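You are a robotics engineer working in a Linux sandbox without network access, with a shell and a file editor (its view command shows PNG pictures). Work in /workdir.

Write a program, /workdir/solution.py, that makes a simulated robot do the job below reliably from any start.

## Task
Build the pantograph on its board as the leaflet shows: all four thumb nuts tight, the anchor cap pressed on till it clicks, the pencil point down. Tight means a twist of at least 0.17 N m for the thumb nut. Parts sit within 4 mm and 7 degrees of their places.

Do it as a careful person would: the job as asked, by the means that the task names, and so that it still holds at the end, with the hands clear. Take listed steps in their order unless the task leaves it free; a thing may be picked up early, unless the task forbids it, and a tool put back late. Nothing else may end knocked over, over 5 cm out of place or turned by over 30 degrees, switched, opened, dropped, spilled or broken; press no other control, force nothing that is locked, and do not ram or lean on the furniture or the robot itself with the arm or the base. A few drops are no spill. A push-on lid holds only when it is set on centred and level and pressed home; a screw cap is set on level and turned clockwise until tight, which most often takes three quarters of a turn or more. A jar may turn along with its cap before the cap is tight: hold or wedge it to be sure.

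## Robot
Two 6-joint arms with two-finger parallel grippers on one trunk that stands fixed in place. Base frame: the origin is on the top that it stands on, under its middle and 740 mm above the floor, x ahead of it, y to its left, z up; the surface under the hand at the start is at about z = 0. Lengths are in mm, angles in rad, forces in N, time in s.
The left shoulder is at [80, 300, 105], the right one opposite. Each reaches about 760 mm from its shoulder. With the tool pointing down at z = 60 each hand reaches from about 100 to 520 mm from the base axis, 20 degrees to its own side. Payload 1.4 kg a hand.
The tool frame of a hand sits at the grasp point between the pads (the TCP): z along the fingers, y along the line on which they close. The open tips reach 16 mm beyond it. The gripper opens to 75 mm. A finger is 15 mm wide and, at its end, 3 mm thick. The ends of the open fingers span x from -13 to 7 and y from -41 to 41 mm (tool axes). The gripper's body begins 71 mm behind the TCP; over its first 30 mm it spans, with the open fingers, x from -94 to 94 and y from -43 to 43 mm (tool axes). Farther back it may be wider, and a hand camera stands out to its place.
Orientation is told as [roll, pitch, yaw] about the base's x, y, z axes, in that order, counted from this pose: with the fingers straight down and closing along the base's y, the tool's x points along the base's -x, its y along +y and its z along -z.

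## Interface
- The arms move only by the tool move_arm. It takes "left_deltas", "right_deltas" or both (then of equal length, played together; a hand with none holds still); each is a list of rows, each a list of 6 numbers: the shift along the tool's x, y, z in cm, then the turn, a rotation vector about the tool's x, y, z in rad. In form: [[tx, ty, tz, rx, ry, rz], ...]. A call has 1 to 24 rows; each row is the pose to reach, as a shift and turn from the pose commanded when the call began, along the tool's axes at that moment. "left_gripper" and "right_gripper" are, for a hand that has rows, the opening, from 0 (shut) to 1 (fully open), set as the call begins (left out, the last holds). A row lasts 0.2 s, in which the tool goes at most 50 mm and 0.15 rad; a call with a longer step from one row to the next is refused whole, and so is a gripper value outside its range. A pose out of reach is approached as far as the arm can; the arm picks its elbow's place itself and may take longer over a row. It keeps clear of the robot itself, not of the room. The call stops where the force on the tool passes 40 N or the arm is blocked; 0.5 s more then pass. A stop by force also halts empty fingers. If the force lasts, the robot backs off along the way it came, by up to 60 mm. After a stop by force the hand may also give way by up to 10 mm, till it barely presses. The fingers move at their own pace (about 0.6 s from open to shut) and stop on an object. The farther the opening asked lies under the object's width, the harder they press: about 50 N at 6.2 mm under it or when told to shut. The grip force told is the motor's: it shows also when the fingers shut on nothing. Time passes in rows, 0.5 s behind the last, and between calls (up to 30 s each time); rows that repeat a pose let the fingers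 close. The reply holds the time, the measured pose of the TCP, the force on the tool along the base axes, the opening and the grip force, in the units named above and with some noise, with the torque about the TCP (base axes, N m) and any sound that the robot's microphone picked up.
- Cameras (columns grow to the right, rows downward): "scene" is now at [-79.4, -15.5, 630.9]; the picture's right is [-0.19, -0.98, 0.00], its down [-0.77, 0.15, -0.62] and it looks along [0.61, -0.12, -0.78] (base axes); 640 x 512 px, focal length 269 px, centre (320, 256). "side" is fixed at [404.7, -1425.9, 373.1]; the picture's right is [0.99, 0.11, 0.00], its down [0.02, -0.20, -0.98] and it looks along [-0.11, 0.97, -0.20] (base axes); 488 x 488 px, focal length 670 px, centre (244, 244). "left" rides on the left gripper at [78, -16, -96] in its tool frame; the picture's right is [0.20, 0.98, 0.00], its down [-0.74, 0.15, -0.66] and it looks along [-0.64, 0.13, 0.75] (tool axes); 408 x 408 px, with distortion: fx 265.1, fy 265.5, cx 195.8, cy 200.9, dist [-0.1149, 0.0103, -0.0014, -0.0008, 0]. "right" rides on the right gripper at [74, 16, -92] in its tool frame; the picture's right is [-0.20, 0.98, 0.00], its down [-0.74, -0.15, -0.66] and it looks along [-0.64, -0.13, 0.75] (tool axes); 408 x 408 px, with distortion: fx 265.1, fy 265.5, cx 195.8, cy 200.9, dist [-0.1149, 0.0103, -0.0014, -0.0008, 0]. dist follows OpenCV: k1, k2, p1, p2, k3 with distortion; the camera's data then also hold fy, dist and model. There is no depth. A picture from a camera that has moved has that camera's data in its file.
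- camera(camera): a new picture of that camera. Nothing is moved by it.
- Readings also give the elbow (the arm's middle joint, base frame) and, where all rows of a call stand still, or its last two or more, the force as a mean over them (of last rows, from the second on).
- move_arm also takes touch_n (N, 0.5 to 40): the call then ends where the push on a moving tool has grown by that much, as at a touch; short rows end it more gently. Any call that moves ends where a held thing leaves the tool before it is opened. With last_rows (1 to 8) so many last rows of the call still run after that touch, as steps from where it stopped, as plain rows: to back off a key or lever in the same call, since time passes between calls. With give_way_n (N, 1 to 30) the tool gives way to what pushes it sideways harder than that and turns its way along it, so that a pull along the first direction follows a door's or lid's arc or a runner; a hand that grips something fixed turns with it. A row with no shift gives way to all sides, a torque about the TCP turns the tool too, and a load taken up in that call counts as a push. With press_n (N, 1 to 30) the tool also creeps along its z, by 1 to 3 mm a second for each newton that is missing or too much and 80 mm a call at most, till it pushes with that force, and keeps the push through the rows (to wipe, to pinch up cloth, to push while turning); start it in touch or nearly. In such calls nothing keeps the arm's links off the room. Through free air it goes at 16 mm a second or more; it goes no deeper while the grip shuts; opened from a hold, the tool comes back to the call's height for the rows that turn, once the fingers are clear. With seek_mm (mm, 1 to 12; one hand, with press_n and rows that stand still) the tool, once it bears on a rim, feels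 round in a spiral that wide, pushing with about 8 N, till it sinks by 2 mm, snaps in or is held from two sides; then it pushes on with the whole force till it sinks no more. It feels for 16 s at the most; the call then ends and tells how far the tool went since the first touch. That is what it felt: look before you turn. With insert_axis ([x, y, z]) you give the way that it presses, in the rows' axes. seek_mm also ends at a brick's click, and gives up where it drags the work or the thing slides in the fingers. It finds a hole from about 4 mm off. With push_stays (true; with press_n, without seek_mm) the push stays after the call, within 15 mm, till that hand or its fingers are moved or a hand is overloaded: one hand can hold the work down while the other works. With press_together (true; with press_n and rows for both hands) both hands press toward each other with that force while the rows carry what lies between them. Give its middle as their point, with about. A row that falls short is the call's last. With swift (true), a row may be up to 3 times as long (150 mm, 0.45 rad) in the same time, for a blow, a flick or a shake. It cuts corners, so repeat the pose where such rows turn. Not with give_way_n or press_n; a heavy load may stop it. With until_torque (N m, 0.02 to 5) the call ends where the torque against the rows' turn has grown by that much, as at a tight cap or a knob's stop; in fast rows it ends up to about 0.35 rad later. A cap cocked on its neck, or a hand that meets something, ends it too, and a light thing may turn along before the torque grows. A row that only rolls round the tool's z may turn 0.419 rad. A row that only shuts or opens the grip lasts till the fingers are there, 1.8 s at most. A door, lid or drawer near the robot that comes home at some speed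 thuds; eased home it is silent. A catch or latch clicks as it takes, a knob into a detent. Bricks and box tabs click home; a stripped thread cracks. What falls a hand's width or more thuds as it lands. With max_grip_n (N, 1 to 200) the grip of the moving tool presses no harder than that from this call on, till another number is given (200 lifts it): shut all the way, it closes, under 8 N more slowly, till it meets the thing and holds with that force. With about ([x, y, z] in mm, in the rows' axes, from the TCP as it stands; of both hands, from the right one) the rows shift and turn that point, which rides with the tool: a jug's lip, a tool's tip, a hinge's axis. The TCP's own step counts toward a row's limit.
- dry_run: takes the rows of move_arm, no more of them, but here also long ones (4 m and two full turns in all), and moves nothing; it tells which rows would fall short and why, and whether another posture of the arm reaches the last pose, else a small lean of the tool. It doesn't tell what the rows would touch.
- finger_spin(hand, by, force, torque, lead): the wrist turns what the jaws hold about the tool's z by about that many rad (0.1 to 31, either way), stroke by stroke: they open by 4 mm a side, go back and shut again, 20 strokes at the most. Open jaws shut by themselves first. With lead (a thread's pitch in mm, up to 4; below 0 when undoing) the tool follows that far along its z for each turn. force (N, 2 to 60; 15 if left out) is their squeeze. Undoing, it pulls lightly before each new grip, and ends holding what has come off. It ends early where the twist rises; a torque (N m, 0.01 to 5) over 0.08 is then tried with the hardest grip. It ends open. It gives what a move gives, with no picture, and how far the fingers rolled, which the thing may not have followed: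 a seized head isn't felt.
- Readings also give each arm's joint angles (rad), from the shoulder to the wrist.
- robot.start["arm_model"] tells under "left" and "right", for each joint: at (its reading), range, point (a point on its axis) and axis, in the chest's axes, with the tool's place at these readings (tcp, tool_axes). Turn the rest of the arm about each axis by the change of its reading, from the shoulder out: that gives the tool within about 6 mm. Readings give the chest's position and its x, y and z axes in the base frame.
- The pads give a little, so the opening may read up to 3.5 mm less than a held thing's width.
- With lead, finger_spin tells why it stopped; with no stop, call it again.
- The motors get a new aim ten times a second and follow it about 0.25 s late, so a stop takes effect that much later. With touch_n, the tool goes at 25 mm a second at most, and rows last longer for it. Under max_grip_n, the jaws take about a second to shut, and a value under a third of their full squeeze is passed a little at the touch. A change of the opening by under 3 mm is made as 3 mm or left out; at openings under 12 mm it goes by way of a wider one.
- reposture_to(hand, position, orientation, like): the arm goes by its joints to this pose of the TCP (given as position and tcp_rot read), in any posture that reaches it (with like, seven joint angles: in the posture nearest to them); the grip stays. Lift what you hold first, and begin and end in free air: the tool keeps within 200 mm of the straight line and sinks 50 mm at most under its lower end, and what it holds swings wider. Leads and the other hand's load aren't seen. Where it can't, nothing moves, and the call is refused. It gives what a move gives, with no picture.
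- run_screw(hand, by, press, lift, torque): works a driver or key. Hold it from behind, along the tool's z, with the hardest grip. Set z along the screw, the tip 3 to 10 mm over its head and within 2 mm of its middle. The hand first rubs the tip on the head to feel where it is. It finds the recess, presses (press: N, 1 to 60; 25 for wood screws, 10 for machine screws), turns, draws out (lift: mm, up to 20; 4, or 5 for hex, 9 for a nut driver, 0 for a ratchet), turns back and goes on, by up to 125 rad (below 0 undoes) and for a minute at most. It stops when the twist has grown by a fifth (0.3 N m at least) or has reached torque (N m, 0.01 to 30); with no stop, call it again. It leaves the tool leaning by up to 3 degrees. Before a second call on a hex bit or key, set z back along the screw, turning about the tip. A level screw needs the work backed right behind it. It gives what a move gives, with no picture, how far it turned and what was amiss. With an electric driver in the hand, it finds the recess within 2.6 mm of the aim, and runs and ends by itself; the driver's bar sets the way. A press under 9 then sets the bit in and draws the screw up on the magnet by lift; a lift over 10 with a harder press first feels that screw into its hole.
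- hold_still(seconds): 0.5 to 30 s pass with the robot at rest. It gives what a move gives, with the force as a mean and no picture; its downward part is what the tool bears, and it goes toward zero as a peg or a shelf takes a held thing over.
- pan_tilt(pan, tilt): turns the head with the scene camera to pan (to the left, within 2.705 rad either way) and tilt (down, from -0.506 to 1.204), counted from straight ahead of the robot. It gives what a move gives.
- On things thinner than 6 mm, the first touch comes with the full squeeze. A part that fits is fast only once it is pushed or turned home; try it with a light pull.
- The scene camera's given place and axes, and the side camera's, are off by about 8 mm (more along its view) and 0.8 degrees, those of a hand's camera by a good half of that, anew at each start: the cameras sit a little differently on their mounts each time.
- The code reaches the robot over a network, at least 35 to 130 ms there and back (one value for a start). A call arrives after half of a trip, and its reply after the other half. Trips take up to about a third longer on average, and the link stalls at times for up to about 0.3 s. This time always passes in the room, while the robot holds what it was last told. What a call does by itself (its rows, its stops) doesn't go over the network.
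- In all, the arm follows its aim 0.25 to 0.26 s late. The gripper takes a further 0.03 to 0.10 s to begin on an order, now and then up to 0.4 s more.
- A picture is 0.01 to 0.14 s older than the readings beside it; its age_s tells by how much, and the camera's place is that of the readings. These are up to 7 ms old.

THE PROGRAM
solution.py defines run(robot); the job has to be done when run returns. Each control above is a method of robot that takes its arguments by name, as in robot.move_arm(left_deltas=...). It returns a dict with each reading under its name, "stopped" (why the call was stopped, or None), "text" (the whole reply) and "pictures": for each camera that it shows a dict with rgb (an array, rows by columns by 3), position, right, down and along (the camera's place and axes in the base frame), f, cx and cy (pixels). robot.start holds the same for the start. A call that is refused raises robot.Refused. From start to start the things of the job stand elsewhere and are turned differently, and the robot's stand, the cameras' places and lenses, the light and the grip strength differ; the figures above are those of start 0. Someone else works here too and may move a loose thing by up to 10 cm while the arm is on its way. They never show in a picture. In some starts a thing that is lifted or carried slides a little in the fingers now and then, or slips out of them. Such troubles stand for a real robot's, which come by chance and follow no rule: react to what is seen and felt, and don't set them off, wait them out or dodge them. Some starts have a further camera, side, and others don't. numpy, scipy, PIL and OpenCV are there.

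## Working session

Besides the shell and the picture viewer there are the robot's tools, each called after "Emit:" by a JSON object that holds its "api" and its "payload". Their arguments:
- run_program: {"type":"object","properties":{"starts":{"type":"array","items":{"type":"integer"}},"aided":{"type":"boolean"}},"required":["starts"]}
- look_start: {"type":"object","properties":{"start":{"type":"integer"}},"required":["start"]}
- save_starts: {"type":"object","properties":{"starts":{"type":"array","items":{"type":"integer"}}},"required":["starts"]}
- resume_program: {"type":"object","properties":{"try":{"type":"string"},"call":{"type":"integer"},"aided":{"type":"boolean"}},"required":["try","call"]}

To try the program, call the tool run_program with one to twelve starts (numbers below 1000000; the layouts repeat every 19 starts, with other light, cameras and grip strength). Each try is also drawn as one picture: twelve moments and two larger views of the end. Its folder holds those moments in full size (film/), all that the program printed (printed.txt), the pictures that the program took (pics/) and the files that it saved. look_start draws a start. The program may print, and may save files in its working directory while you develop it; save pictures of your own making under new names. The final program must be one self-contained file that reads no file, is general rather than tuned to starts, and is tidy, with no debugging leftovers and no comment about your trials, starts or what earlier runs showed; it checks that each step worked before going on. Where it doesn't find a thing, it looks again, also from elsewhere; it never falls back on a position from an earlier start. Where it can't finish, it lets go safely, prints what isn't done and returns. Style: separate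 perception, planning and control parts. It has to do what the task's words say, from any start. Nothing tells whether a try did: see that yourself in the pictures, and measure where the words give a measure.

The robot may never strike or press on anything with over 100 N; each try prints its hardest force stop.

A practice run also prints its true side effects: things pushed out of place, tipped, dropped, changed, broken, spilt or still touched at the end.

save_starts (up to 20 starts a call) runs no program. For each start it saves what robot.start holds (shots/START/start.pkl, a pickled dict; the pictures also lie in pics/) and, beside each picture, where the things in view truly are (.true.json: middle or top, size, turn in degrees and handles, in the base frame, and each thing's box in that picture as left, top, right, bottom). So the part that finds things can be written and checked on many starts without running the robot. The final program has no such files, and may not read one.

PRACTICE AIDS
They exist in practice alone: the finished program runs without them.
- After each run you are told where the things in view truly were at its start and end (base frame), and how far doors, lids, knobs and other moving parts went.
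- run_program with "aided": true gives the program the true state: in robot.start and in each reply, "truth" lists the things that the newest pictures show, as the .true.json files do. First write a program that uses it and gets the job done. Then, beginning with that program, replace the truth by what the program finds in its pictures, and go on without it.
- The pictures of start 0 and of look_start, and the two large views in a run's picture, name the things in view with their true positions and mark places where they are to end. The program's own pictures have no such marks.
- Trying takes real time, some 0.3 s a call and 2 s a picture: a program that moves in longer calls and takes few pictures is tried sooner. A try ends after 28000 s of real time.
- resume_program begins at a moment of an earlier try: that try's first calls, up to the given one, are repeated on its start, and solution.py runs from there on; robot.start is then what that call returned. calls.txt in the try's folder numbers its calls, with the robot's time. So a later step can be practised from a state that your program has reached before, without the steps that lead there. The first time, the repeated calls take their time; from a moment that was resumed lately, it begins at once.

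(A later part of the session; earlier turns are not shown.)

View /workdir/tmp/s.png

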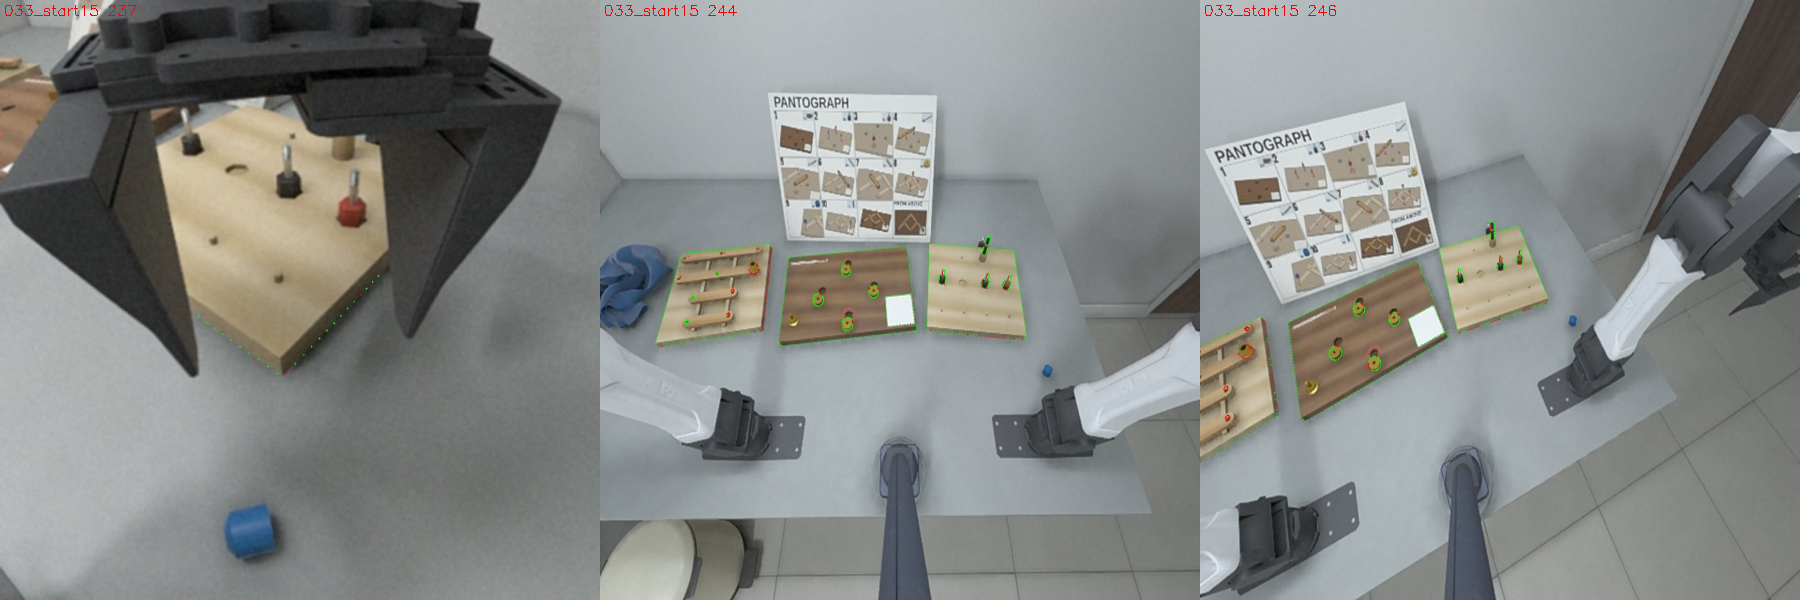

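```bash
cd /workdir; cat src/e_finding.py
```

```text
# ======================================================================================================
# Perception: the height of things, and finding them by their colours
# ======================================================================================================

class Terrain:
    """The height of all that stands on the table, but for some bodies, on a grid."""
    CORNER, CELL, SHAPE = np.array([-300.0, -900.0]), 1.5, np.array([760, 1200])
    REACHES = (1.5, 4.5, 9.0, 18.0)
    DEPTHS = {'pine pocket': 5.0, 'walnut pocket': BOARD_TOP - POCKET_FLOOR}

    def __init__(self, world, spared=()):
        self.heights = np.zeros(self.SHAPE, np.float32)
        for body in world.bodies:
            if body.known and body not in spared and not any(body.rides_on(arm) for arm in world.arms.values()):
                for solid in body.solids:
                    self.add(solid, world.pose(body))
        sizes = [2 * round(reach / self.CELL) + 1 for reach in self.REACHES]
        self.widened = [cv2.dilate(self.heights, cv2.getStructuringElement(cv2.MORPH_ELLIPSE, (size, size))).ravel()
                        for size in sizes]

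    def add(self, solid, pose):
        depth = self.DEPTHS.get(MATERIALS[solid.material])
        corners = (carry(pose, solid.vertices)[:, :2] - self.CORNER) / self.CELL
        low, high = np.clip([corners.min(0), corners.max(0) + 2], 0, self.SHAPE).astype(int)
        if (solid.flat and not depth) or (high <= low).any():
            return
        inside = np.zeros(high - low, np.uint8)
        cv2.fillConvexPoly(inside, cv2.convexHull(((corners - low)[:, ::-1] * 8).round().astype(np.int32)), 1, shift=3)
        cells = np.argwhere(inside) + low
        planes = solid.planes @ inverse(pose)
        planes = planes[planes[:, 2] > 0.1]
        tops = (-((cells * self.CELL + self.CORNER) @ planes[:, :2].T + planes[:, 3]) / planes[:, 2]).min(1)
        self.heights[tuple(cells.T)] = tops - depth if depth else np.maximum(self.heights[tuple(cells.T)], tops)

    def cells(self, points):
        rows, columns = (((points[..., k] - self.CORNER[k]) / self.CELL + 0.5).astype(np.int32).clip(0, self.SHAPE[k] - 1)
                         for k in (0, 1))
        return rows * int(self.SHAPE[1]) + columns

    def under(self, points):
        return self.heights.ravel()[self.cells(points)]

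    def gap(self, poses, points, enough):
        """For each pose, about how near these points that ride with it come to anything, up to enough."""
        gaps = []
        for batch in np.array_split(poses.astype(np.float32), len(poses) // 200 + 1):
            placed = (batch[:, :3, :3] @ points.T.astype(np.float32) + batch[:, :3, 3:]).transpose(0, 2, 1)
            cells = self.cells(placed)
            gaps.append(np.min([np.maximum((placed[..., 2] - widened[cells]).min(1), inner)
                                for inner, widened in zip((-np.inf,) + self.REACHES, self.widened) if inner < enough], 0))
        return np.minimum(np.concatenate(gaps), enough)


# The tones that the materials have from above, against the table, and how much they vary. Sheen makes them
# lighter and paler at once.
COLOURS = {'table': ((-0.1, 0, 0), (0.3, 0.035, 0.045)), 'paper': ((0.4, 0, 0), (0.2, 0.035, 0.045)),
           'walnut': ((-0.55, 0.275, 0.23), (0.22, 0.04, 0.055)), 'pine': ((-0.1, 0.125, 0.22), (0.32, 0.028, 0.05)),
           'beech': ((-0.25, 0.215, 0.29), (0.3, 0.034, 0.045)), 'brass': ((-0.65, 0.27, 0.78), (0.4, 0.09, 0.2)),
           'black': ((-1.35, 0.08, 0.09), (0.33, 0.09, 0.13)), 'red': ((-0.9, 0.78, 0.15), (0.37, 0.18, 0.15)),
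           'blue': ((-0.6, -0.45, -0.35), (0.4, 0.18, 0.13))}
WHITENING = np.linalg.cholesky(np.linalg.inv([[1, -0.35, -0.3], [-0.35, 1, 0.65], [-0.3, 0.65, 1]]))
LOOK_ALIKES = {'red': ['ring'], 'black': ['walnut pocket', 'gripper']}


class Colours:
    """Tells for each pixel of a view how much it looks like each material, from -0.5 to 1."""

    def __init__(self, view):
        self.view, world = view, view.world
        self.blocked = view.hidden | view.cover([body for body in world.bodies if body.known and body.name in
                                                 ('stand', 'leaflet')], 2) | self.arms()
        tones = view.tones - self.grey()
        self.distances = {name: np.square((tones - mean) / sigma @ WHITENING).sum(-1) / 2 + np.log(sigma).sum()
                          for name, (mean, sigma) in COLOURS.items()}

    def arms(self):
        view, mask = self.view, np.zeros(self.view.image.shape[:2], np.uint8)
        for hand, arm in view.world.arms.items():
            if not view.camera.rides_on(arm):
                balls = [(*place_of(pose), radius) for pose, radius in zip(links(hand, arm.joints), (45, 42, 55, 50, 50))]
                balls += [(*carry(arm.tool(), (0, 0, -95)), 105), (*carry(arm.tool(), (0, 0, 0)), 48)]
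                for ball in np.vstack([np.linspace(a, b, 10) for a, b in zip(balls, balls[1:])]):
                    point = carry(inverse(view.world.pose(view.camera)), ball[:3])
                    if point[2] > max(ball[3], 0.4 * np.linalg.norm(point)):
                        radius = view.focal[0] * ball[3] * np.linalg.norm(point) ** 0.5 / point[2] ** 1.5
                        cv2.circle(mask, view.project(point).round().astype(int).tolist(), int(radius), 1, -1)
        return mask > 0

    def grey(self):
        """The tone that the table has in this picture, judged from the surfaces that are known."""
        view = self.view
        pixels = np.argwhere(~self.blocked[::8, ::8]) * 8
        rays = view.rays(pixels[:, ::-1].astype(float))
        depth, _, material = view.cast(rays, view.placed())
        x, y, _ = carry(view.world.pose(view.camera), rays * depth[:, None]).T
        far = 450 if all(body.known for body in view.world.bodies if 'board' in body.name) else 165
        names = np.array(MATERIALS)[material]
        sure = np.isin(names, ('walnut', 'pine')) | ((names == 'table') & (x > 0) & (x < far) & (np.abs(y) < 420))
        if sure.sum() < 20:
            names[:], sure[:] = 'table', True
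        return np.median(view.tones[tuple(pixels[sure].T)] - [COLOURS[name][0] for name in names[sure]], 0)

    def evidence(self, *names):
        own, other = (np.min([distance for name, distance in self.distances.items() if (name in names) == wanted], 0)
                      for wanted in (True, False))
        return np.where(self.blocked, 0, np.clip((other - own) / 1.5, -0.5, 1)).astype(np.float32)

    def unexplained(self, part):
        """The evidence for each of a part's colours, less what other known things account for."""
        others, found = [body for body in self.view.world.bodies if body.known and body is not part], {}
        for colour in part.kind.colours:
            alike = [MATERIALS.index(name) for name in [colour] + LOOK_ALIKES.get(colour, [])]
            evidence = self.evidence(colour)
            found[colour] = np.where(self.view.cover(others, 2, alike), np.minimum(evidence, -0.1), evidence)
        return found


def likeness(view, evidence, part, pose):
    """How well the part, in a pose from the camera, covers its colours in the view and nothing else: 1 at best, and
    not a number where the view cannot tell."""
    reach = 2 * int(6 * view.focal[0] / max(np.linalg.norm(place_of(pose)), 100)) + 1
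    whole, scores = view.silhouette([(solid, pose) for solid in part.solids], 0), []
    if whole.sum() < 8:
        return np.nan
    rays = view.rays(np.argwhere(whole)[:, ::-1].astype(float))
    depth, _, material = view.cast(rays, [(part, pose)])
    free = view.cast(rays, view.placed(but=part))[0] > depth - 3
    for colour, image in evidence.items():
        own, mask = material == MATERIALS.index(colour), np.zeros(whole.shape, np.uint8)
        mask[whole] = own
        values = image[whole][own & free]
        if np.count_nonzero(values) > max(8, 0.3 * own.sum()):
            close = image[cv2.dilate(mask, np.ones((reach, reach))) > 0]
            scores.append(values.sum() / max(np.maximum(close, 0).sum(), np.abs(values).sum()))
    return np.mean(scores) if scores else np.nan


def end_patches(part):
    """Spots on a bar near its two ends, and spots beyond them."""
    half = part.solids[0].vertices[:, 0].max()
    return np.array([ring(5, BAR_THICKNESS, 8, (side * (half + beyond), 0)) for beyond in (-35, 30) for side in (-1, 1)])


def ends_seen(view, evidence, part, pose):
    """Tells bars apart by their length: for each end patch, 1 if the view agrees, -1 if not, 0 if it cannot tell."""
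    if not part.kind.is_bar:
        return np.ones(4)
    pixels = view.project(carry(pose, end_patches(part)))
    wood = np.max(list(evidence.values()), 0)[view.index(pixels)] * view.inside(pixels)
    there, absent = wood.mean(1) > 0.4, wood.mean(1) < np.array([-0.25, -0.25, 0, 0])
    return np.where((wood != 0).all(1), (1 * there - absent) * [1, 1, -1, -1], 0)


def plausibility(view, evidence, part, pose):
    """The likeness, less for a bar whose ends are not seen, and none for one of the wrong length."""
    ends = ends_seen(view, evidence, part, pose)
    return likeness(view, evidence, part, pose) * (0.6 + 0.1 * ends.sum()) * (ends.min() >= 0)


def face_seen(view, nut, pose):
    """Tells a nut's faces apart: the flat one is evenly lit, the one with the collar is not. From -1 to 1 as the view
    disagrees or agrees with the pose; 0 if it cannot tell."""
    facing = unit(place_of(inverse(pose)) - nut.kind.middle)[2]
    points = np.vstack([ring(radius, NUT_HEIGHT if facing > 0 else NUT_COLLAR - 1.5) for radius in range(5, 10)])
    spots, others = carry(pose, points), view.placed(but=nut)
    pixels = view.project(spots)
    free = view.shows(pixels) & (view.cast(unit(spots), others)[0] > np.linalg.norm(spots, axis=1) - 1)
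    if abs(facing) < 0.5 or free.mean() < 0.95:
        return 0.0
    soft = cv2.GaussianBlur(view.tones[..., 0], (0, 0), 0.8)
    lightness = cv2.remap(soft, pixels[None].astype(np.float32), None, cv2.INTER_LINEAR)[0]
    smooth = np.c_[points[:, :2], np.ones(len(points)), np.hypot(*points[:, :2].T)]
    unevenness = np.std(lightness - smooth @ np.linalg.lstsq(smooth, lightness, rcond=None)[0])
    return -np.sign(facing) * np.clip(np.log(unevenness / 0.05 + 1e-3), -1, 1)


def sightings(view, evidence, footprint, height, yaws, cell, count):
    """Lays the evidence flat at a height and gives the best (score, pose) matches of a convex footprint in it."""
    grid = np.stack([*np.meshgrid(np.arange(-40, 660, cell), np.arange(-620, 700, cell), indexing='ij')], -1)
    points = carry(inverse(view.world.pose(view.camera)) @ shift(0, 0, height), np.pad(grid, ((0, 0), (0, 0), (0, 1))))
    pixels = np.where(points[..., 2:] > 0.3 * np.linalg.norm(points, axis=-1, keepdims=True), view.project(points), -9)
    flat = cv2.remap(evidence, pixels.astype(np.float32), None, cv2.INTER_LINEAR)
    rim = int(np.ceil(9 / cell))
    half = int(np.linalg.norm(footprint[:, :2], axis=1).max() / cell) + rim + 3
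    scores = []
    for yaw in yaws:
        shape = np.zeros((2 * half + 1,) * 2, np.uint8)
        corners = (carry(turn(Z * yaw), footprint)[:, 1::-1] / cell + half) * 8
        cv2.fillConvexPoly(shape, cv2.convexHull(corners.round().astype(np.int32)), 1, shift=3)
        inner, outer = (cv2.dilate(shape, cv2.getStructuringElement(cv2.MORPH_ELLIPSE, (2 * k + 1,) * 2)) for k in (1, 1 + rim))
        inside, around = (cv2.filter2D(image, -1, mask / mask.sum(), borderType=cv2.BORDER_CONSTANT)
                          for image, mask in ((flat, shape), (np.maximum(flat, 0), outer - inner)))
        scores.append(inside - 0.8 * around)
    reachable = np.min([apart(grid, arm_base(hand)) for hand in HANDS], 0) < 560
    score, which, found = np.where(reachable, np.max(scores, 0), -1), np.argmax(scores, 0), []
    for _ in range(count):
        best = np.unravel_index(score.argmax(), score.shape)
        pose = shift(*grid[best], height) @ turn(Z * yaws[which[best]])
        found.append((score[best], pose))
        score[(np.abs((grid - grid[best]) @ pose[:2, :2]) < np.maximum(0.8 * np.ptp(footprint[:, :2], axis=0), 20)).all(-1)] = -1
    return found


def part_sightings(view, evidence, part, count):
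    """The (score, pose) pairs of where a view shows something like the part; each lies on the ray to its middle."""
    kind = part.kind
    footprint = carry(kind.lying(turn(Y * kind.rests[0] * DEG)), kind.solids[0].vertices)
    long = np.ptp(footprint[:, 0]) > 40
    found = sightings(view, np.max(list(evidence.values()), 0), footprint * [1, 0.9, 1] if long else footprint * 0.8,
                      25, np.arange(0, 180, 4 if long else 180) * DEG, 2.5, count)
    return [(score, pose) for score, pose in found if score > (0.12 if long else 0.2)]


def attitudes(kind, yaw):
    """The ways that a part may lie, the usual ones first, each with whether that is a flat and steady one."""
    if kind.is_bar:
        return [(turn(Z * (yaw + half)), steady) for steady in (True, False) for half in (0, np.pi)[:3 - kind.turns]]
    if 0 not in kind.rests:
        return [(turn(Z * (yaw + half)) @ turn(Y * 90 * DEG), steady) for steady in (True, False) for half in (0, np.pi)]
    ways = [(turn(Y * tilt * DEG) @ turn(Z * yaw * DEG), True) for tilt in kind.rests if tilt != 90
            for yaw in ((0, 20, 40) if kind.turns else (0,))]
    leaning = [(90, 12, True), (25, 6, False), (52, 8, False), (120, 8, False)]
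    return ways + [(turn(Z * 2 * np.pi * k / count) @ turn(Y * tilt * DEG), steady)
                   for tilt, count, steady in leaning for k in range(count)]


def resting_poses(terrain, kind, eye, sighting, attitude):
    """The poses with this attitude, borne by the terrain, whose middle lies on the ray from the eye to a sighting."""
    lying, ray = kind.lying(attitude), place_of(sighting) - eye
    around = terrain.under(place_of(sighting) + np.vstack([ring(radius, 0) for radius in range(0, 49, 8)]))
    for level in np.unique(around[around < 60].round()):
        x, y, _ = eye + ray * (level + carry(lying, kind.middle)[2] - eye[2]) / ray[2]
        pose = shift(x, y, level) @ lying
        skin = carry(pose, kind.skin)
        heights = terrain.under(skin) - level
        borne, blocked = np.mean(np.abs(heights[skin[:, 2] < level + 1.5]) < 1.5), np.mean(heights > 1.5)
        if (borne > 0.04 and blocked < 0.03) if kind.is_bar else (borne > 0.3 and blocked < 0.45):
            yield pose


def sliding(pose, distance, angle, lift=0.02, tilt=1e-4, point=(0, 0, 0)):
    """The covariance, in a body's own axes, of its moving about on a level top."""
    axes = adjoint(shift(*point) @ inverse(pose) @ shift(*place_of(pose)))
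    return axes @ spread(distance, distance, lift, tilt, tilt, angle) @ axes.T


class Guess:
    """A way that a part may lie, with its pose counted from a nearby body, and how well views bear it out."""

    def __init__(self, world, part, near, pose, steady):
        self.part, self.near, self.steady, self.scores, self.ends = part, near, steady, [], np.zeros(4)
        self.first = self.pose = inverse(world.pose(near)) @ pose
        self.covariance = self.doubt(pose)

    def doubt(self, pose):
        kind = self.part.kind
        return sliding(pose, *((5, 0.05) if kind.is_bar else (3, 0.25)),
                       *((0.4, 0.005) if self.steady else (4, 0.1) if kind.is_bar else (2, 0.2)), kind.middle)

    @property
    def score(self):
        standing = self.part.kind.is_pivot and tilt_of(self.first) < 0.1
        lifted = abs(carry(self.pose, self.part.kind.middle)[2] - carry(self.first, self.part.kind.middle)[2])
        return (np.mean(self.scores) + self.steady * (0.06 - 0.02 * np.clip(lifted - 1.5, 0, 5)) + 0.06 * standing
                - 0.5 * (self.ends.min() < 0))

    def test(self, view, evidence):
        """Fits the guess to one more view and scores its outline and its colours; False if it is not in view."""
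        frame, covariance = view.pose_of(self.near), self.covariance + spread(*[0.6] * 3, *[0.005] * 3)
        fit = track(view, self.part, frame @ self.pose, covariance)
        if fit.information is None:
            return False
        self.pose = inverse(frame) @ fit.pose
        self.covariance = np.linalg.inv(np.linalg.inv(covariance) + 0.5 * fit.information)
        self.ends += ends_seen(view, evidence, self.part, fit.pose)
        self.scores.append(0.5 * (fit.quality + np.nan_to_num(likeness(view, evidence, self.part, fit.pose), nan=0.4)))
        if self.part.name == 'thumb nut':
            self.scores[-1] += 0.15 * min(face_seen(view, self.part, fit.pose), 0)
        self.dev = getattr(self, 'dev', []) + [(round(fit.quality, 2), round(float(2 * self.scores[-1] - fit.quality), 2))]  # DEV
        return True

    def settled(self):
        """The fitted pose; for a steady one, with the height and the tilt that it must have."""
        if not self.steady:
            return self.pose
        before, after = (carry(pose, self.part.kind.middle) for pose in (self.first, self.pose))
        return shift(*(after - before)[:2]) @ about(before, turn(Z * yaw_of(self.pose @ inverse(self.first)))) @ self.first
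```

```bash
cd /workdir; cat src/d_tracking.py; cat dev/lib.py dev/q4.py dev/insp.py
```

```text
# ======================================================================================================
# Perception: fitting a body's outline to a picture
# ======================================================================================================

class View:
    """A picture, with the body of the camera that took it."""

    def __init__(self, world, camera, picture):
        self.world, self.camera = world, camera
        self.info = {key: value for key, value in picture.items() if key != 'rgb'}  # DEV
        self.image = cv2.GaussianBlur(picture['rgb'].astype(np.float32), (0, 0), 0.5) + 10
        self.tones = np.log(self.image) @ TONE_OF_RGB.T.astype(np.float32)
        self.size = np.array(self.image.shape[1::-1])
        self.focal = np.array([picture['f'], picture.get('fy', picture['f'])])
        self.centre = np.array([picture['cx'], picture['cy']])
        self.distortion = np.array(picture.get('dist', np.zeros(5)), float)
        self.slopes = {}
        self.mask_fingers()

    def mask_fingers(self):
        self.hidden = self.cover([body for body in self.world.bodies if body.name in ('finger', 'palm')
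                                  and body.parent is self.camera.parent], 3)

    def project(self, points):
        x, y = np.moveaxis(points[..., :2] / np.maximum(points[..., 2:], 1.0), -1, 0)
        k1, k2, p1, p2, _ = self.distortion
        square = np.minimum(x * x + y * y, 3.0)
        scale = 1 + k1 * square + k2 * square ** 2
        return np.stack([x * scale + 2 * p1 * x * y + p2 * (square + 2 * x * x),
                         y * scale + 2 * p2 * x * y + p1 * (square + 2 * y * y)], -1) * self.focal + self.centre

    def rays(self, pixels):
        flat = cv2.undistortPoints(((pixels - self.centre) / self.focal).reshape(-1, 1, 2), np.eye(3), self.distortion)
        return unit(np.c_[flat[:, 0], np.ones(len(flat))])

    def pose_of(self, body):
        return inverse(self.world.pose(self.camera)) @ self.world.pose(body)

    def placed(self, but=None):
        """The bodies that are known, each with its pose from the camera."""
        return [(body, self.pose_of(body)) for body in self.world.bodies if body.known and body.solids and body is not but]

    def inside(self, pixels, margin=2):
        return ((pixels >= margin) & (pixels <= self.size - 1 - margin)).all(-1)

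    def index(self, pixels):
        """The rows and columns of pixels."""
        return tuple(np.moveaxis(pixels.round().astype(int).clip(0, self.size - 1), -1, 0)[::-1])

    def shows(self, pixels):
        return self.inside(pixels) & ~self.hidden[self.index(pixels)]

    def silhouette(self, placed, margin):
        """The pixels that these (solid, pose) pairs take up."""
        mask = np.zeros(self.image.shape[:2], np.uint8)
        for solid, pose in placed:
            points = carry(pose, np.vstack([solid.vertices, solid.edges[:, 0]]))
            if (points[:, 2] > 10).sum() > 2:
                pixels = self.project(points[points[:, 2] > 10]).clip(-3000, 3000)
                cv2.fillConvexPoly(mask, cv2.convexHull((pixels * 8).round().astype(np.int32)), 1, shift=3)
        return cv2.dilate(mask, cv2.getStructuringElement(cv2.MORPH_ELLIPSE, (2 * margin + 1,) * 2)) > 0

    def cover(self, bodies, margin, materials=range(len(MATERIALS))):
        return self.silhouette([(solid, pose) for body in bodies for pose in [self.pose_of(body)] for solid in body.solids
                                if solid.material in materials], margin)

    def cast(self, rays, placed):
        """For each ray the distance, the solid and the material that it meets first among (body, pose) pairs."""
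        camera = self.world.pose(self.camera)
        depth = camera[2, 3] / np.maximum(-rays @ camera[2, :3], 1e-4)
        hit, material = np.zeros(len(rays), np.int64), np.zeros(len(rays), int)
        for body, pose in placed:
            eye, local = place_of(inverse(pose)), rays @ pose[:3, :3]
            for solid in body.solids:
                offset = solid.middle - eye
                near = np.flatnonzero(offset @ offset - np.maximum(local @ offset, 0) ** 2 < solid.radius ** 2)
                if len(near):
                    rate = local[near] @ solid.planes[:, :3].T
                    reach = -(solid.planes[:, :3] @ eye + solid.planes[:, 3]) / np.where(rate == 0, 1e-12, rate)
                    enter, leave = np.where(rate < 0, reach, 0).max(1), np.where(rate >= 0, reach, np.inf).min(1)
                    first = (enter < leave) & (enter < depth[near])
                    near = near[first]
                    depth[near], hit[near], material[near] = enter[first], id(solid), solid.material
        return depth, hit, material

    def slope(self, scale):
        """The step in tone across each pixel, along the columns and the rows, at this scale."""
        if scale not in self.slopes:
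            soft = cv2.GaussianBlur(self.tones, (0, 0), scale)
            gain = 2.5 * np.hypot(scale, 1.0) / 8
            self.slopes[scale] = np.concatenate([cv2.Sobel(soft, -1, 1, 0), cv2.Sobel(soft, -1, 0, 1)], -1) * gain
        return self.slopes[scale]


class Outline:
    """The points of a body's silhouette that a view should show, each with the change of tone across it.
    With whole, what rides on the body counts as a part of it."""

    def __init__(self, view, body, pose, whole=False):
        self.view, self.own = view, body.name == 'finger'
        eye = place_of(inverse(pose))
        members = [(body, np.eye(4))] + [(other, other.pose) for other in view.world.bodies if whole and other.parent is body]
        solids, frames = zip(*[(solid, frame) for member, frame in members for solid in member.solids if solid.weight])
        edges = np.vstack([solid.edges @ frame[:3, :3].T + np.outer([1, 0, 0, 0], place_of(frame))
                           for solid, frame in zip(solids, frames)])
        owner = np.repeat(np.arange(len(solids)), [len(solid.edges) for solid in solids])
        facing = np.einsum('nfk,nk->nf', edges[:, 2:], eye - edges[:, 0]) > 0
        spots = carry(pose, edges[:, 0])
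        keep = (facing[:, 0] != facing[:, 1]) & (spots[:, 2] > 25) & view.inside(view.project(spots), -25)
        edges, owner = edges[keep], owner[keep]
        self.points, self.tangents, self.outward = edges[:, 0], edges[:, 1], edges[:, 2] + edges[:, 3]
        self.weights, self.contrast = np.zeros(0), np.zeros((0, 3))
        if not len(edges):
            return
        pixels, normals = self.trace(pose)
        placed = [(other, pose @ inverse(view.pose_of(body)) @ view.pose_of(other) if other is body or other.rides_on(body)
                   else view.pose_of(other)) for other in view.world.bodies if other.known and other.solids]
        probes = pixels + np.array([-0.6, 0.6, 3.0, -2.2])[:, None, None] * normals
        depth, hit, material = (part.reshape(4, -1) for part in view.cast(view.rays(probes), placed))
        distance = np.linalg.norm(self.points - eye, axis=1)
        flat = np.array([solid.flat for solid in solids])[owner]
        step = TONE_TABLE[material[0]] - TONE_TABLE[material[1]]
        if self.own:
            step[:] = TONES['gripper']
        strength = (step ** 2) @ TONE_TRUST
        contrast = (step * TONE_TRUST) / np.maximum(strength, 0.02)[:, None]
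        stray = np.maximum(*[np.abs(((TONE_TABLE[material[far]] - TONE_TABLE[material[near]]) * contrast).sum(1))
                             for near, far in ((1, 2), (0, 3))])
        keep = ((hit[0] == np.array([id(solid) for solid in solids])[owner]) & (material[0] != material[1])
                & (depth[1] > distance * 0.985) & (stray < 0.45) & (strength > 0.02))
        resting = ~flat & (depth[1] < distance + 1.5)
        weights = np.array([solid.weight for solid in solids])[owner] * np.where(resting | (stray > 0), 0.3, 1.0)
        self.points, self.tangents, self.outward = self.points[keep], self.tangents[keep], self.outward[keep]
        self.weights, self.contrast = weights[keep], contrast[keep]
        self.dev = [solids[k] for k in owner[keep]], resting[keep]  # DEV

    def trace(self, pose):
        """Where the points fall in the picture, and the outward normals there."""
        project = self.view.project
        pixels = project(carry(pose, self.points))
        normals = unit(project(carry(pose, self.points + 0.1 * self.tangents)) - pixels)[:, ::-1] * [1, -1]
        out = project(carry(pose, self.points + 0.1 * self.outward)) - pixels
        return pixels, normals * np.where((normals * out).sum(1) < 0, -1, 1)[:, None]

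    def motion(self, pose):
        """How a twist of the body moves the points in the picture (n x 2 x 6)."""
        project = self.view.project
        pixels = project(carry(pose, self.points))
        along = np.stack([project(carry(pose, self.points + 0.1 * axis)) - pixels for axis in (X, Y, Z)], -1) / 0.1
        return np.concatenate([along, np.cross(self.points[:, None], along)], -1)

    def visible(self, pixels):
        return self.view.inside(pixels) if self.own else self.view.shows(pixels)

    def search(self, pose, covariance, random):
        """The pose within the covariance at which the outline meets the picture's edges best, by sampling."""
        subset = random.permutation(len(self.points))[:90]
        values, vectors = np.linalg.eigh(covariance)
        root = vectors * np.sqrt(np.maximum(values, 0))
        pixels, normals = (part[subset] for part in self.trace(pose))
        motion = self.motion(pose)[subset] @ root
        wanted = -(normals[:, :, None] * self.contrast[subset, None]).reshape(-1, 6).astype(np.float32)
        reach = np.sqrt(np.mean(np.sum(motion ** 2, (1, 2))))
        if reach < 1.5:
            return pose
        rates, axes = np.linalg.eigh(np.einsum('nij,nik->jk', motion, motion) / len(subset))
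        draws = np.vstack([np.zeros(6), random.normal(size=(int(np.clip(reach * 120, 300, 3000)), 6))])
        for scale in [scale for scale in (4, 2) if reach > 2.5 * scale] + [1, 1]:
            moved = pixels + np.einsum('nij,kj->kni', motion, draws)
            response = np.einsum('kni,ni->kn', self.view.slope(scale)[self.view.index(moved)], wanted).clip(-0.3, 0.8)
            score = np.where(self.visible(moved), response, 0.15) @ self.weights[subset] / self.weights[subset].sum()
            best = draws[np.argsort(0.008 * (draws ** 2).sum(1) - score)[:15]]
            jitter = axes * np.minimum(0.5, 0.8 * scale / np.sqrt(np.maximum(rates, 1e-9)))
            draws = np.vstack([best, np.repeat(best, 50, 0) + random.normal(size=(750, 6)) @ jitter.T])
        return pose @ pose_of(root @ best[0])

    def measure(self, pose, reach):
        """For each point whether it is in view, whether an edge lies within reach, and how far outward."""
        pixels, normals = self.trace(pose)
        steps = np.arange(-reach - 2, reach + 2.01, 0.5)
        lines = pixels[:, None] + steps[:, None] * normals[:, None]
        seen = self.visible(pixels[:, None] + np.array([-2, 0, 2])[:, None] * normals[:, None]).all(1)
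        profile = np.mean([cv2.remap(self.view.image, (lines + side * normals[:, None, ::-1] * [1, -1]).astype(np.float32),
                                     None, cv2.INTER_LINEAR, borderMode=cv2.BORDER_REPLICATE) for side in (-0.8, 0, 0.8)], 0)
        channels = self.contrast @ TONE_OF_RGB
        inner, outer, steps = profile[:, :-6], profile[:, 6:], steps[3:-3]
        response = np.einsum('nsk,nk->ns', np.log(inner / outer), channels)
        peak = np.argmax(np.minimum(response, 1.5) * (1 - 0.35 * (steps / reach) ** 2) + 0.05 * response, 1)
        index = np.arange(len(peak))
        level = (inner + outer)[index, peak]
        linear = np.einsum('nsk,nk->ns', (profile[:, 1:-5] - profile[:, 5:-1]) / level[:, None], channels)
        close = np.abs(np.arange(len(steps)) - peak[:, None]) <= 2
        top = np.argmax(np.where(close, linear, -np.inf), 1).clip(1, len(steps) - 2)
        before, at, after = (linear[index, top + k] for k in (-1, 0, 1))
        offset = steps[top] + 0.25 * np.clip((before - after) / np.minimum(before - 2 * at + after, -1e-6), -2, 2)
        return seen, seen & (response[index, peak] > 0.22) & (at >= np.maximum(before, after)), offset, normals

    def fit(self, pose, prior, covariance, reaches):
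        """Draws the outline onto the edges; gives the Fit."""
        stiffness = np.zeros((7, 7))
        stiffness[:6, :6] = np.linalg.inv(covariance + spread(*[1e-2] * 3, *[1e-4] * 3))
        stiffness[6, 6] = 1 / 0.25 ** 2
        for reach in reaches:
            seen, found, offset, normals = self.measure(pose, reach)
            rows = np.c_[np.einsum('ni,nij->nj', normals, self.motion(pose)), np.ones(len(offset))]
            weights = self.weights * found / max(1.0, (self.weights * found).sum() / 40)
            pull, step = np.r_[twist_of(inverse(pose) @ prior), 0], np.zeros(7)
            for scale in (reach / 2, reach / 3, reach / 4, reach / 4):
                trust = weights / (1 + ((offset - rows @ step) / scale) ** 2) / (0.15 * reach + 0.1) ** 2
                normal, slope = rows.T @ (rows * trust[:, None]), rows.T @ (trust * offset)
                step = np.linalg.solve(normal + stiffness, slope + stiffness @ pull)
            pose = pose @ pose_of(step[:6])
        good = found & (np.abs(offset - rows @ step) < 0.9)
        share = normal[:6, 6] / (normal[6, 6] + stiffness[6, 6])
        information = normal[:6, :6] - np.outer(share, normal[6, :6])
        rest = slope[:6] - share * slope[6] - information @ step[:6]
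        free = np.linalg.solve(information + spread(*[0.5] * 3, *[20] * 3), rest)
        return Fit(pose, pose @ pose_of(free), information, self.weights @ good, self.weights @ seen)


class Fit:
    """pose heeds the prior, seen only the picture. support and expected are weighted counts of outline points."""

    def __init__(self, pose, seen=None, information=None, support=0.0, expected=0.0):
        self.pose, self.seen, self.information, self.support, self.expected = pose, seen, information, support, expected
        self.quality = support / (expected + 1)
        self.good = support > 8 and self.quality > 0.55


RANDOM = np.random.default_rng(0)


def track(view, body, pose, covariance, whole=False):
    """Fits the body to the picture from a pose in the camera's frame and that pose's covariance."""
    outline = Outline(view, body, pose, whole)
    if len(outline.points) < 6:
        return Fit(pose)
    fit = outline.fit(outline.search(pose, covariance, RANDOM), pose, covariance, (4, 3))
    outline = Outline(view, body, fit.pose, whole)
    return outline.fit(fit.pose, pose, covariance, (3, 2, 2)) if len(outline.points) >= 6 else Fit(pose)
import glob,pickle,sys,time
for f in sorted(glob.glob('/workdir/src/[a-y]_*.py')): exec(compile(open(f).read(),f,'exec'))
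np.set_printoptions(precision=2,suppress=True,linewidth=200)
def cam_pose(c):
    T=shift(*c['position']);R=np.array([c['right'],c['down'],c['along']]).T;u,_,vt=np.linalg.svd(R);T[:3,:3]=u@vt;return T
def draw(view,items,scale=2,rot=True,gamma=.8):
    im=(255*(((view.image-10)/255).clip(0,1))**gamma).astype(np.uint8)[...,::-1]
    im=cv2.resize(im,None,fx=scale,fy=scale,interpolation=cv2.INTER_CUBIC)
    for body,pose in items:
        o=Outline(view,body,pose)
        if len(o.points)<1: continue
        seen,found,off,n=o.measure(pose,2);px=o.trace(pose)[0]
        for p,s,f,d in zip(px,seen,found,off):
            if s: cv2.circle(im,tuple((((p+.5)*scale-.5)*8).round().astype(int).tolist()),8,(0,255,0) if f and abs(d)<.9 else (0,0,255),-1,shift=3)
    return im[::-1,::-1].copy() if rot and im.shape[0]==im.shape[1] else im
def grid(ims,cols,out='/workdir/tmp/s.png'):
    H=max(i.shape[0] for i in ims);W=max(i.shape[1] for i in ims);rows=(len(ims)+cols-1)//cols
    S=np.zeros((rows*H,cols*W,3),np.uint8)
    for k,i in enumerate(ims): S[k//cols*H:k//cols*H+i.shape[0],k%cols*W:k%cols*W+i.shape[1]]=i
    cv2.imwrite(out,S)
def label(im,t): cv2.putText(im,t,(3,13),0,.45,(0,0,255),1);return im
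class ShapeStats:
    """per-solid shift and stretch (mm at the solid's rim) that the pictures ask for; the pose per picture is free within cov"""
    def __init__(s): s.d={}
    def add(s,view,body,pose,cov,reach=3,key=None,skip_resting=True):
        o=Outline(view,body,pose)
        if len(o.points)<6: return
        seen,found,off,n=o.measure(pose,reach);M=np.einsum('ni,nij->nj',n,o.motion(pose));ns=len(body.solids)
        A=np.zeros((len(off),ns*6))
        for i,so in enumerate(o.dev[0]):
            k=body.solids.index(so);half=np.maximum(np.ptp(so.vertices,axis=0)/2,1e-3)
            A[i,6*k:6*k+3]=M[i,:3];A[i,6*k+3:6*k+6]=M[i,:3]*(o.points[i]-so.middle)/half
            if so.flat: A[i,6*k+2]=A[i,6*k+5]=0
        ok=found&~(o.dev[1]&skip_resting)
        s.d.setdefault(key or body.name,(body,[]))[1].append((A[ok],M[ok],off[ok],cov))
    def report(s):
        for name,(body,L) in s.d.items():
            x=np.zeros(L[0][0].shape[1]);ps=[np.zeros(6) for _ in L]
            for sc in(2,1,.7,.5,.5):
                H=np.eye(len(x))*4;g=np.zeros(len(x));rs=[];st=[]
                for (A,M,off,cov),p in zip(L,ps):
                    r=off-A@x-M@p;w=1/(1+(r/sc)**2)/.5**2;rs.append(r)
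                    Hi=np.linalg.inv(M.T@(M*w[:,None])+np.linalg.inv(cov+np.eye(6)*1e-10));Bm=A.T@(M*w[:,None])
                    H+=A.T@(A*w[:,None])-Bm@Hi@Bm.T;g+=A.T@(w*off)-Bm@Hi@(M.T@(w*off));st.append((Hi,w))
                x=np.linalg.solve(H,g);ps=[Hi@(M.T@(w*(off-A@x))) for (A,M,off,cov),(Hi,w) in zip(L,st)]
            AA=np.vstack([l[0] for l in L]);r=np.concatenate(rs);print(name,len(L),'pictures')
            for k,so in enumerate(body.solids):
                m=np.abs(AA[:,6*k:6*k+3]).sum(1)>0
                if m.sum()>10: print('  ',k,MATERIALS[so.material],so.middle.round(1),'n',m.sum(),'shift',x[6*k:6*k+3],'grow',x[6*k+3:6*k+6],'mad %.2f'%np.median(np.abs(r[m])))
exec(compile(open('/workdir/dev/hooks.py').read(),'hooks','exec'))
import json
def load_state(path): return _load(path)
def _load(path):
    u=_U(open(path,'rb'));u.robot=None;return u.load()[0]
def load_pic(run,call,cam):
    f=glob.glob(f'/workdir/runs/{run}/pics/*{call:03d}_{cam}.png')[0];p=json.load(open(f[:-4]+'.json'));p['rgb']=cv2.imread(f)[...,::-1].copy();return p
_PICS={}
def looks(run): return {l['call']:dict(l,run=run) for l in pickle.load(open(f'/workdir/runs/{run}/looks.pkl','rb'))}
def picture_of(l):
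    if l['run'] not in _PICS:
        _PICS[l['run']]={}
        for f in sorted(glob.glob(f"/workdir/runs/{l['run']}/pics/*.json")):
            j=json.load(open(f))
            if 'position' in j: _PICS[l['run']][tuple(j['position']),j.get('age_s'),tuple(j['along'])]=f[:-5]+'.png'
    i=l['info'];return dict(i,rgb=cv2.imread(_PICS[l['run']][tuple(np.array(i['position']).tolist()),i.get('age_s'),tuple(np.array(i['along']).tolist())])[...,::-1].copy())
def solids_for(name,k,state):
    if name=='finger': state['f']=-state.get('f',-1);return finger_solids(state['f'])
    if name in KINDS: return KINDS[name].solids
    f={'palm':palm_solids,'pantograph board':board_solids,'bar board':rack_solids,'pivot board':tray_solids,'stand':stand_solids,'leaflet':leaflet_solids}.get(name)
    return f() if f else []
_SOL={}
def rebuild(l):
    W=World();st={}
    for k,(n,p,par) in enumerate(l['bodies']):
        if (n,k) not in _SOL: _SOL[n,k]=solids_for(n,k,st)
        W.add(n,_SOL[n,k],None,p)
    for b,(n,p,par) in zip(W.bodies,l['bodies']):
        if par is not None and p is not None: b.parent=W.bodies[par];b.pose=inverse(l['bodies'][par][1])@p
    return W,View(W,W.bodies[l['cam']],picture_of(l))
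exec(open('lib.py').read())
say=lambda *a:print('     ',*a)
b=load_state('/workdir/runs/032_start12/state801.pkl')
b.board.solids=board_solids()
for p in b.parts: p.solids=KINDS[p.name].solids
nut=[p for p in b.loose() if p.name=='thumb nut'][0];kind=nut.kind
for p in b.loose():
    if p is not nut: b.forget(p)
grips,against=grips_of(kind)
def at_edge(side,u,tilt,inward):
    n=turn(Z*side*np.pi/2);half=(120,110)[side%2]
    att=turn(Y*tilt*DEG*(1 if inward else -1));P=kind.lying(att);sk=carry(P,kind.skin)
    return b.pose(b.tray)@n@shift(half-sk[sk[:,2]<18,0].min()+.3,u,0)@P
for tx,ty,yaw in((345,-390,-94),(310,-290,-86),(291,-152,-96)):
    b.tray.pose=shift(tx,ty,0)@turn(Z*yaw*DEG);b.board.pose=shift(340,ty+330,0)@turn(-Z*np.pi/2);b.rack.pose=shift(340,ty+660,0)@turn(-Z*np.pi/2)
    T=Terrain(b.world,[nut]);print('tray',tx,ty)
    for side in (3,) if ty<-200 else (3,0):
        for u in(-90,0,90):
            for tilt,inw in((53,1),(90,1),(90,0)):
                P=at_edge(side,u,tilt,inw);c=stances(b.hands,T,kind,grips,P@kind.equals,12)+against[:,None]
                print('  ',side,place_of(P)[:2].round(),tilt,inw,'%.1f'%c.min())
                if c.min()>12:
                    b.lay(nut,P,np.zeros((6,6)));t=time.time()
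                    try: h,_,s,w=plan_push(b,nut,1);print('       %.1fs'%(time.time()-t),'after',(stances(b.hands,T,kind,grips,shift(*w)@P@kind.equals,12)+against[:,None]).min())
                    except Setback as e: print('      ',e)
exec(open('lib.py').read())
import re
def inspections(run,names):
    """(name, [look calls], truth text) of each finished inspection in a run's log"""
    out=[];calls=[]
    for line in open(f'/workdir/runs/{run}/log.txt'):
        m=re.match(r'\s*[\d.]+ c(\d+)\s+(\w+)',line)
        if not m: continue
        if m[2]=='guesses': calls.append(int(m[1]))
        if m[2]=='ADOPTED':
            n=[n for n in names if n in line]
            if n: out.append((n[0],calls[-2:],line.strip()))
            calls=[]
    return out
class Replay(Bench):
    def __init__(s,l):
        s.world,s.view=rebuild(l);B=s.world.bodies
        s.world.covariance=np.zeros((6*len(B),)*2)
        g=lambda n:[b for b in B if b.name==n][0]
        s.board,s.rack,s.tray,s.leaflet,s.stand=map(g,('pantograph board','bar board','pivot board','leaflet','stand'));s.boards=[s.board,s.rack,s.tray]
        s.parts=[b for b in B if b.name in KINDS];s.seated=[p for p in s.parts if p.parent is s.board and p.known];s.hands=[]
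    def show(s,l,but=None):
        W,v=rebuild(l)
        for a,b in zip(s.world.bodies,W.bodies):
            if a is not but: a.pose=b.pose;a.parent=s.world.bodies[W.bodies.index(b.parent)] if b.parent else None
        s.view=View(s.world,s.world.bodies[l['cam']],picture_of(l))
def replay(run,name,calls,L):
    b=Replay(L[calls[0]]);cs=sorted(L);nxt=[L[c] for c in cs if c>calls[1]]
    if not nxt: return None
    ks=[k for k,p in enumerate(b.world.bodies) if p.name==name and L[calls[0]]['bodies'][k][1] is None and L[calls[1]]['bodies'][k][1] is not None]
    if not ks: return None
    part=b.world.bodies[ks[0]];place=place_of(L[calls[1]]['bodies'][ks[0]][1]);sg=b.sight(part,place)
    if sg is None: return None
    G=b.weed(b.guesses(part,sg),12);views=[b.view,[g.pose for g in G]];b.show(L[calls[1]],part);G=b.weed(G,12)
    return b,part,G
_T=Terrain
def Terrain(world,spared=()): return _T(world,list(spared)+[b for b in world.bodies if b.name in('finger','palm')])
```

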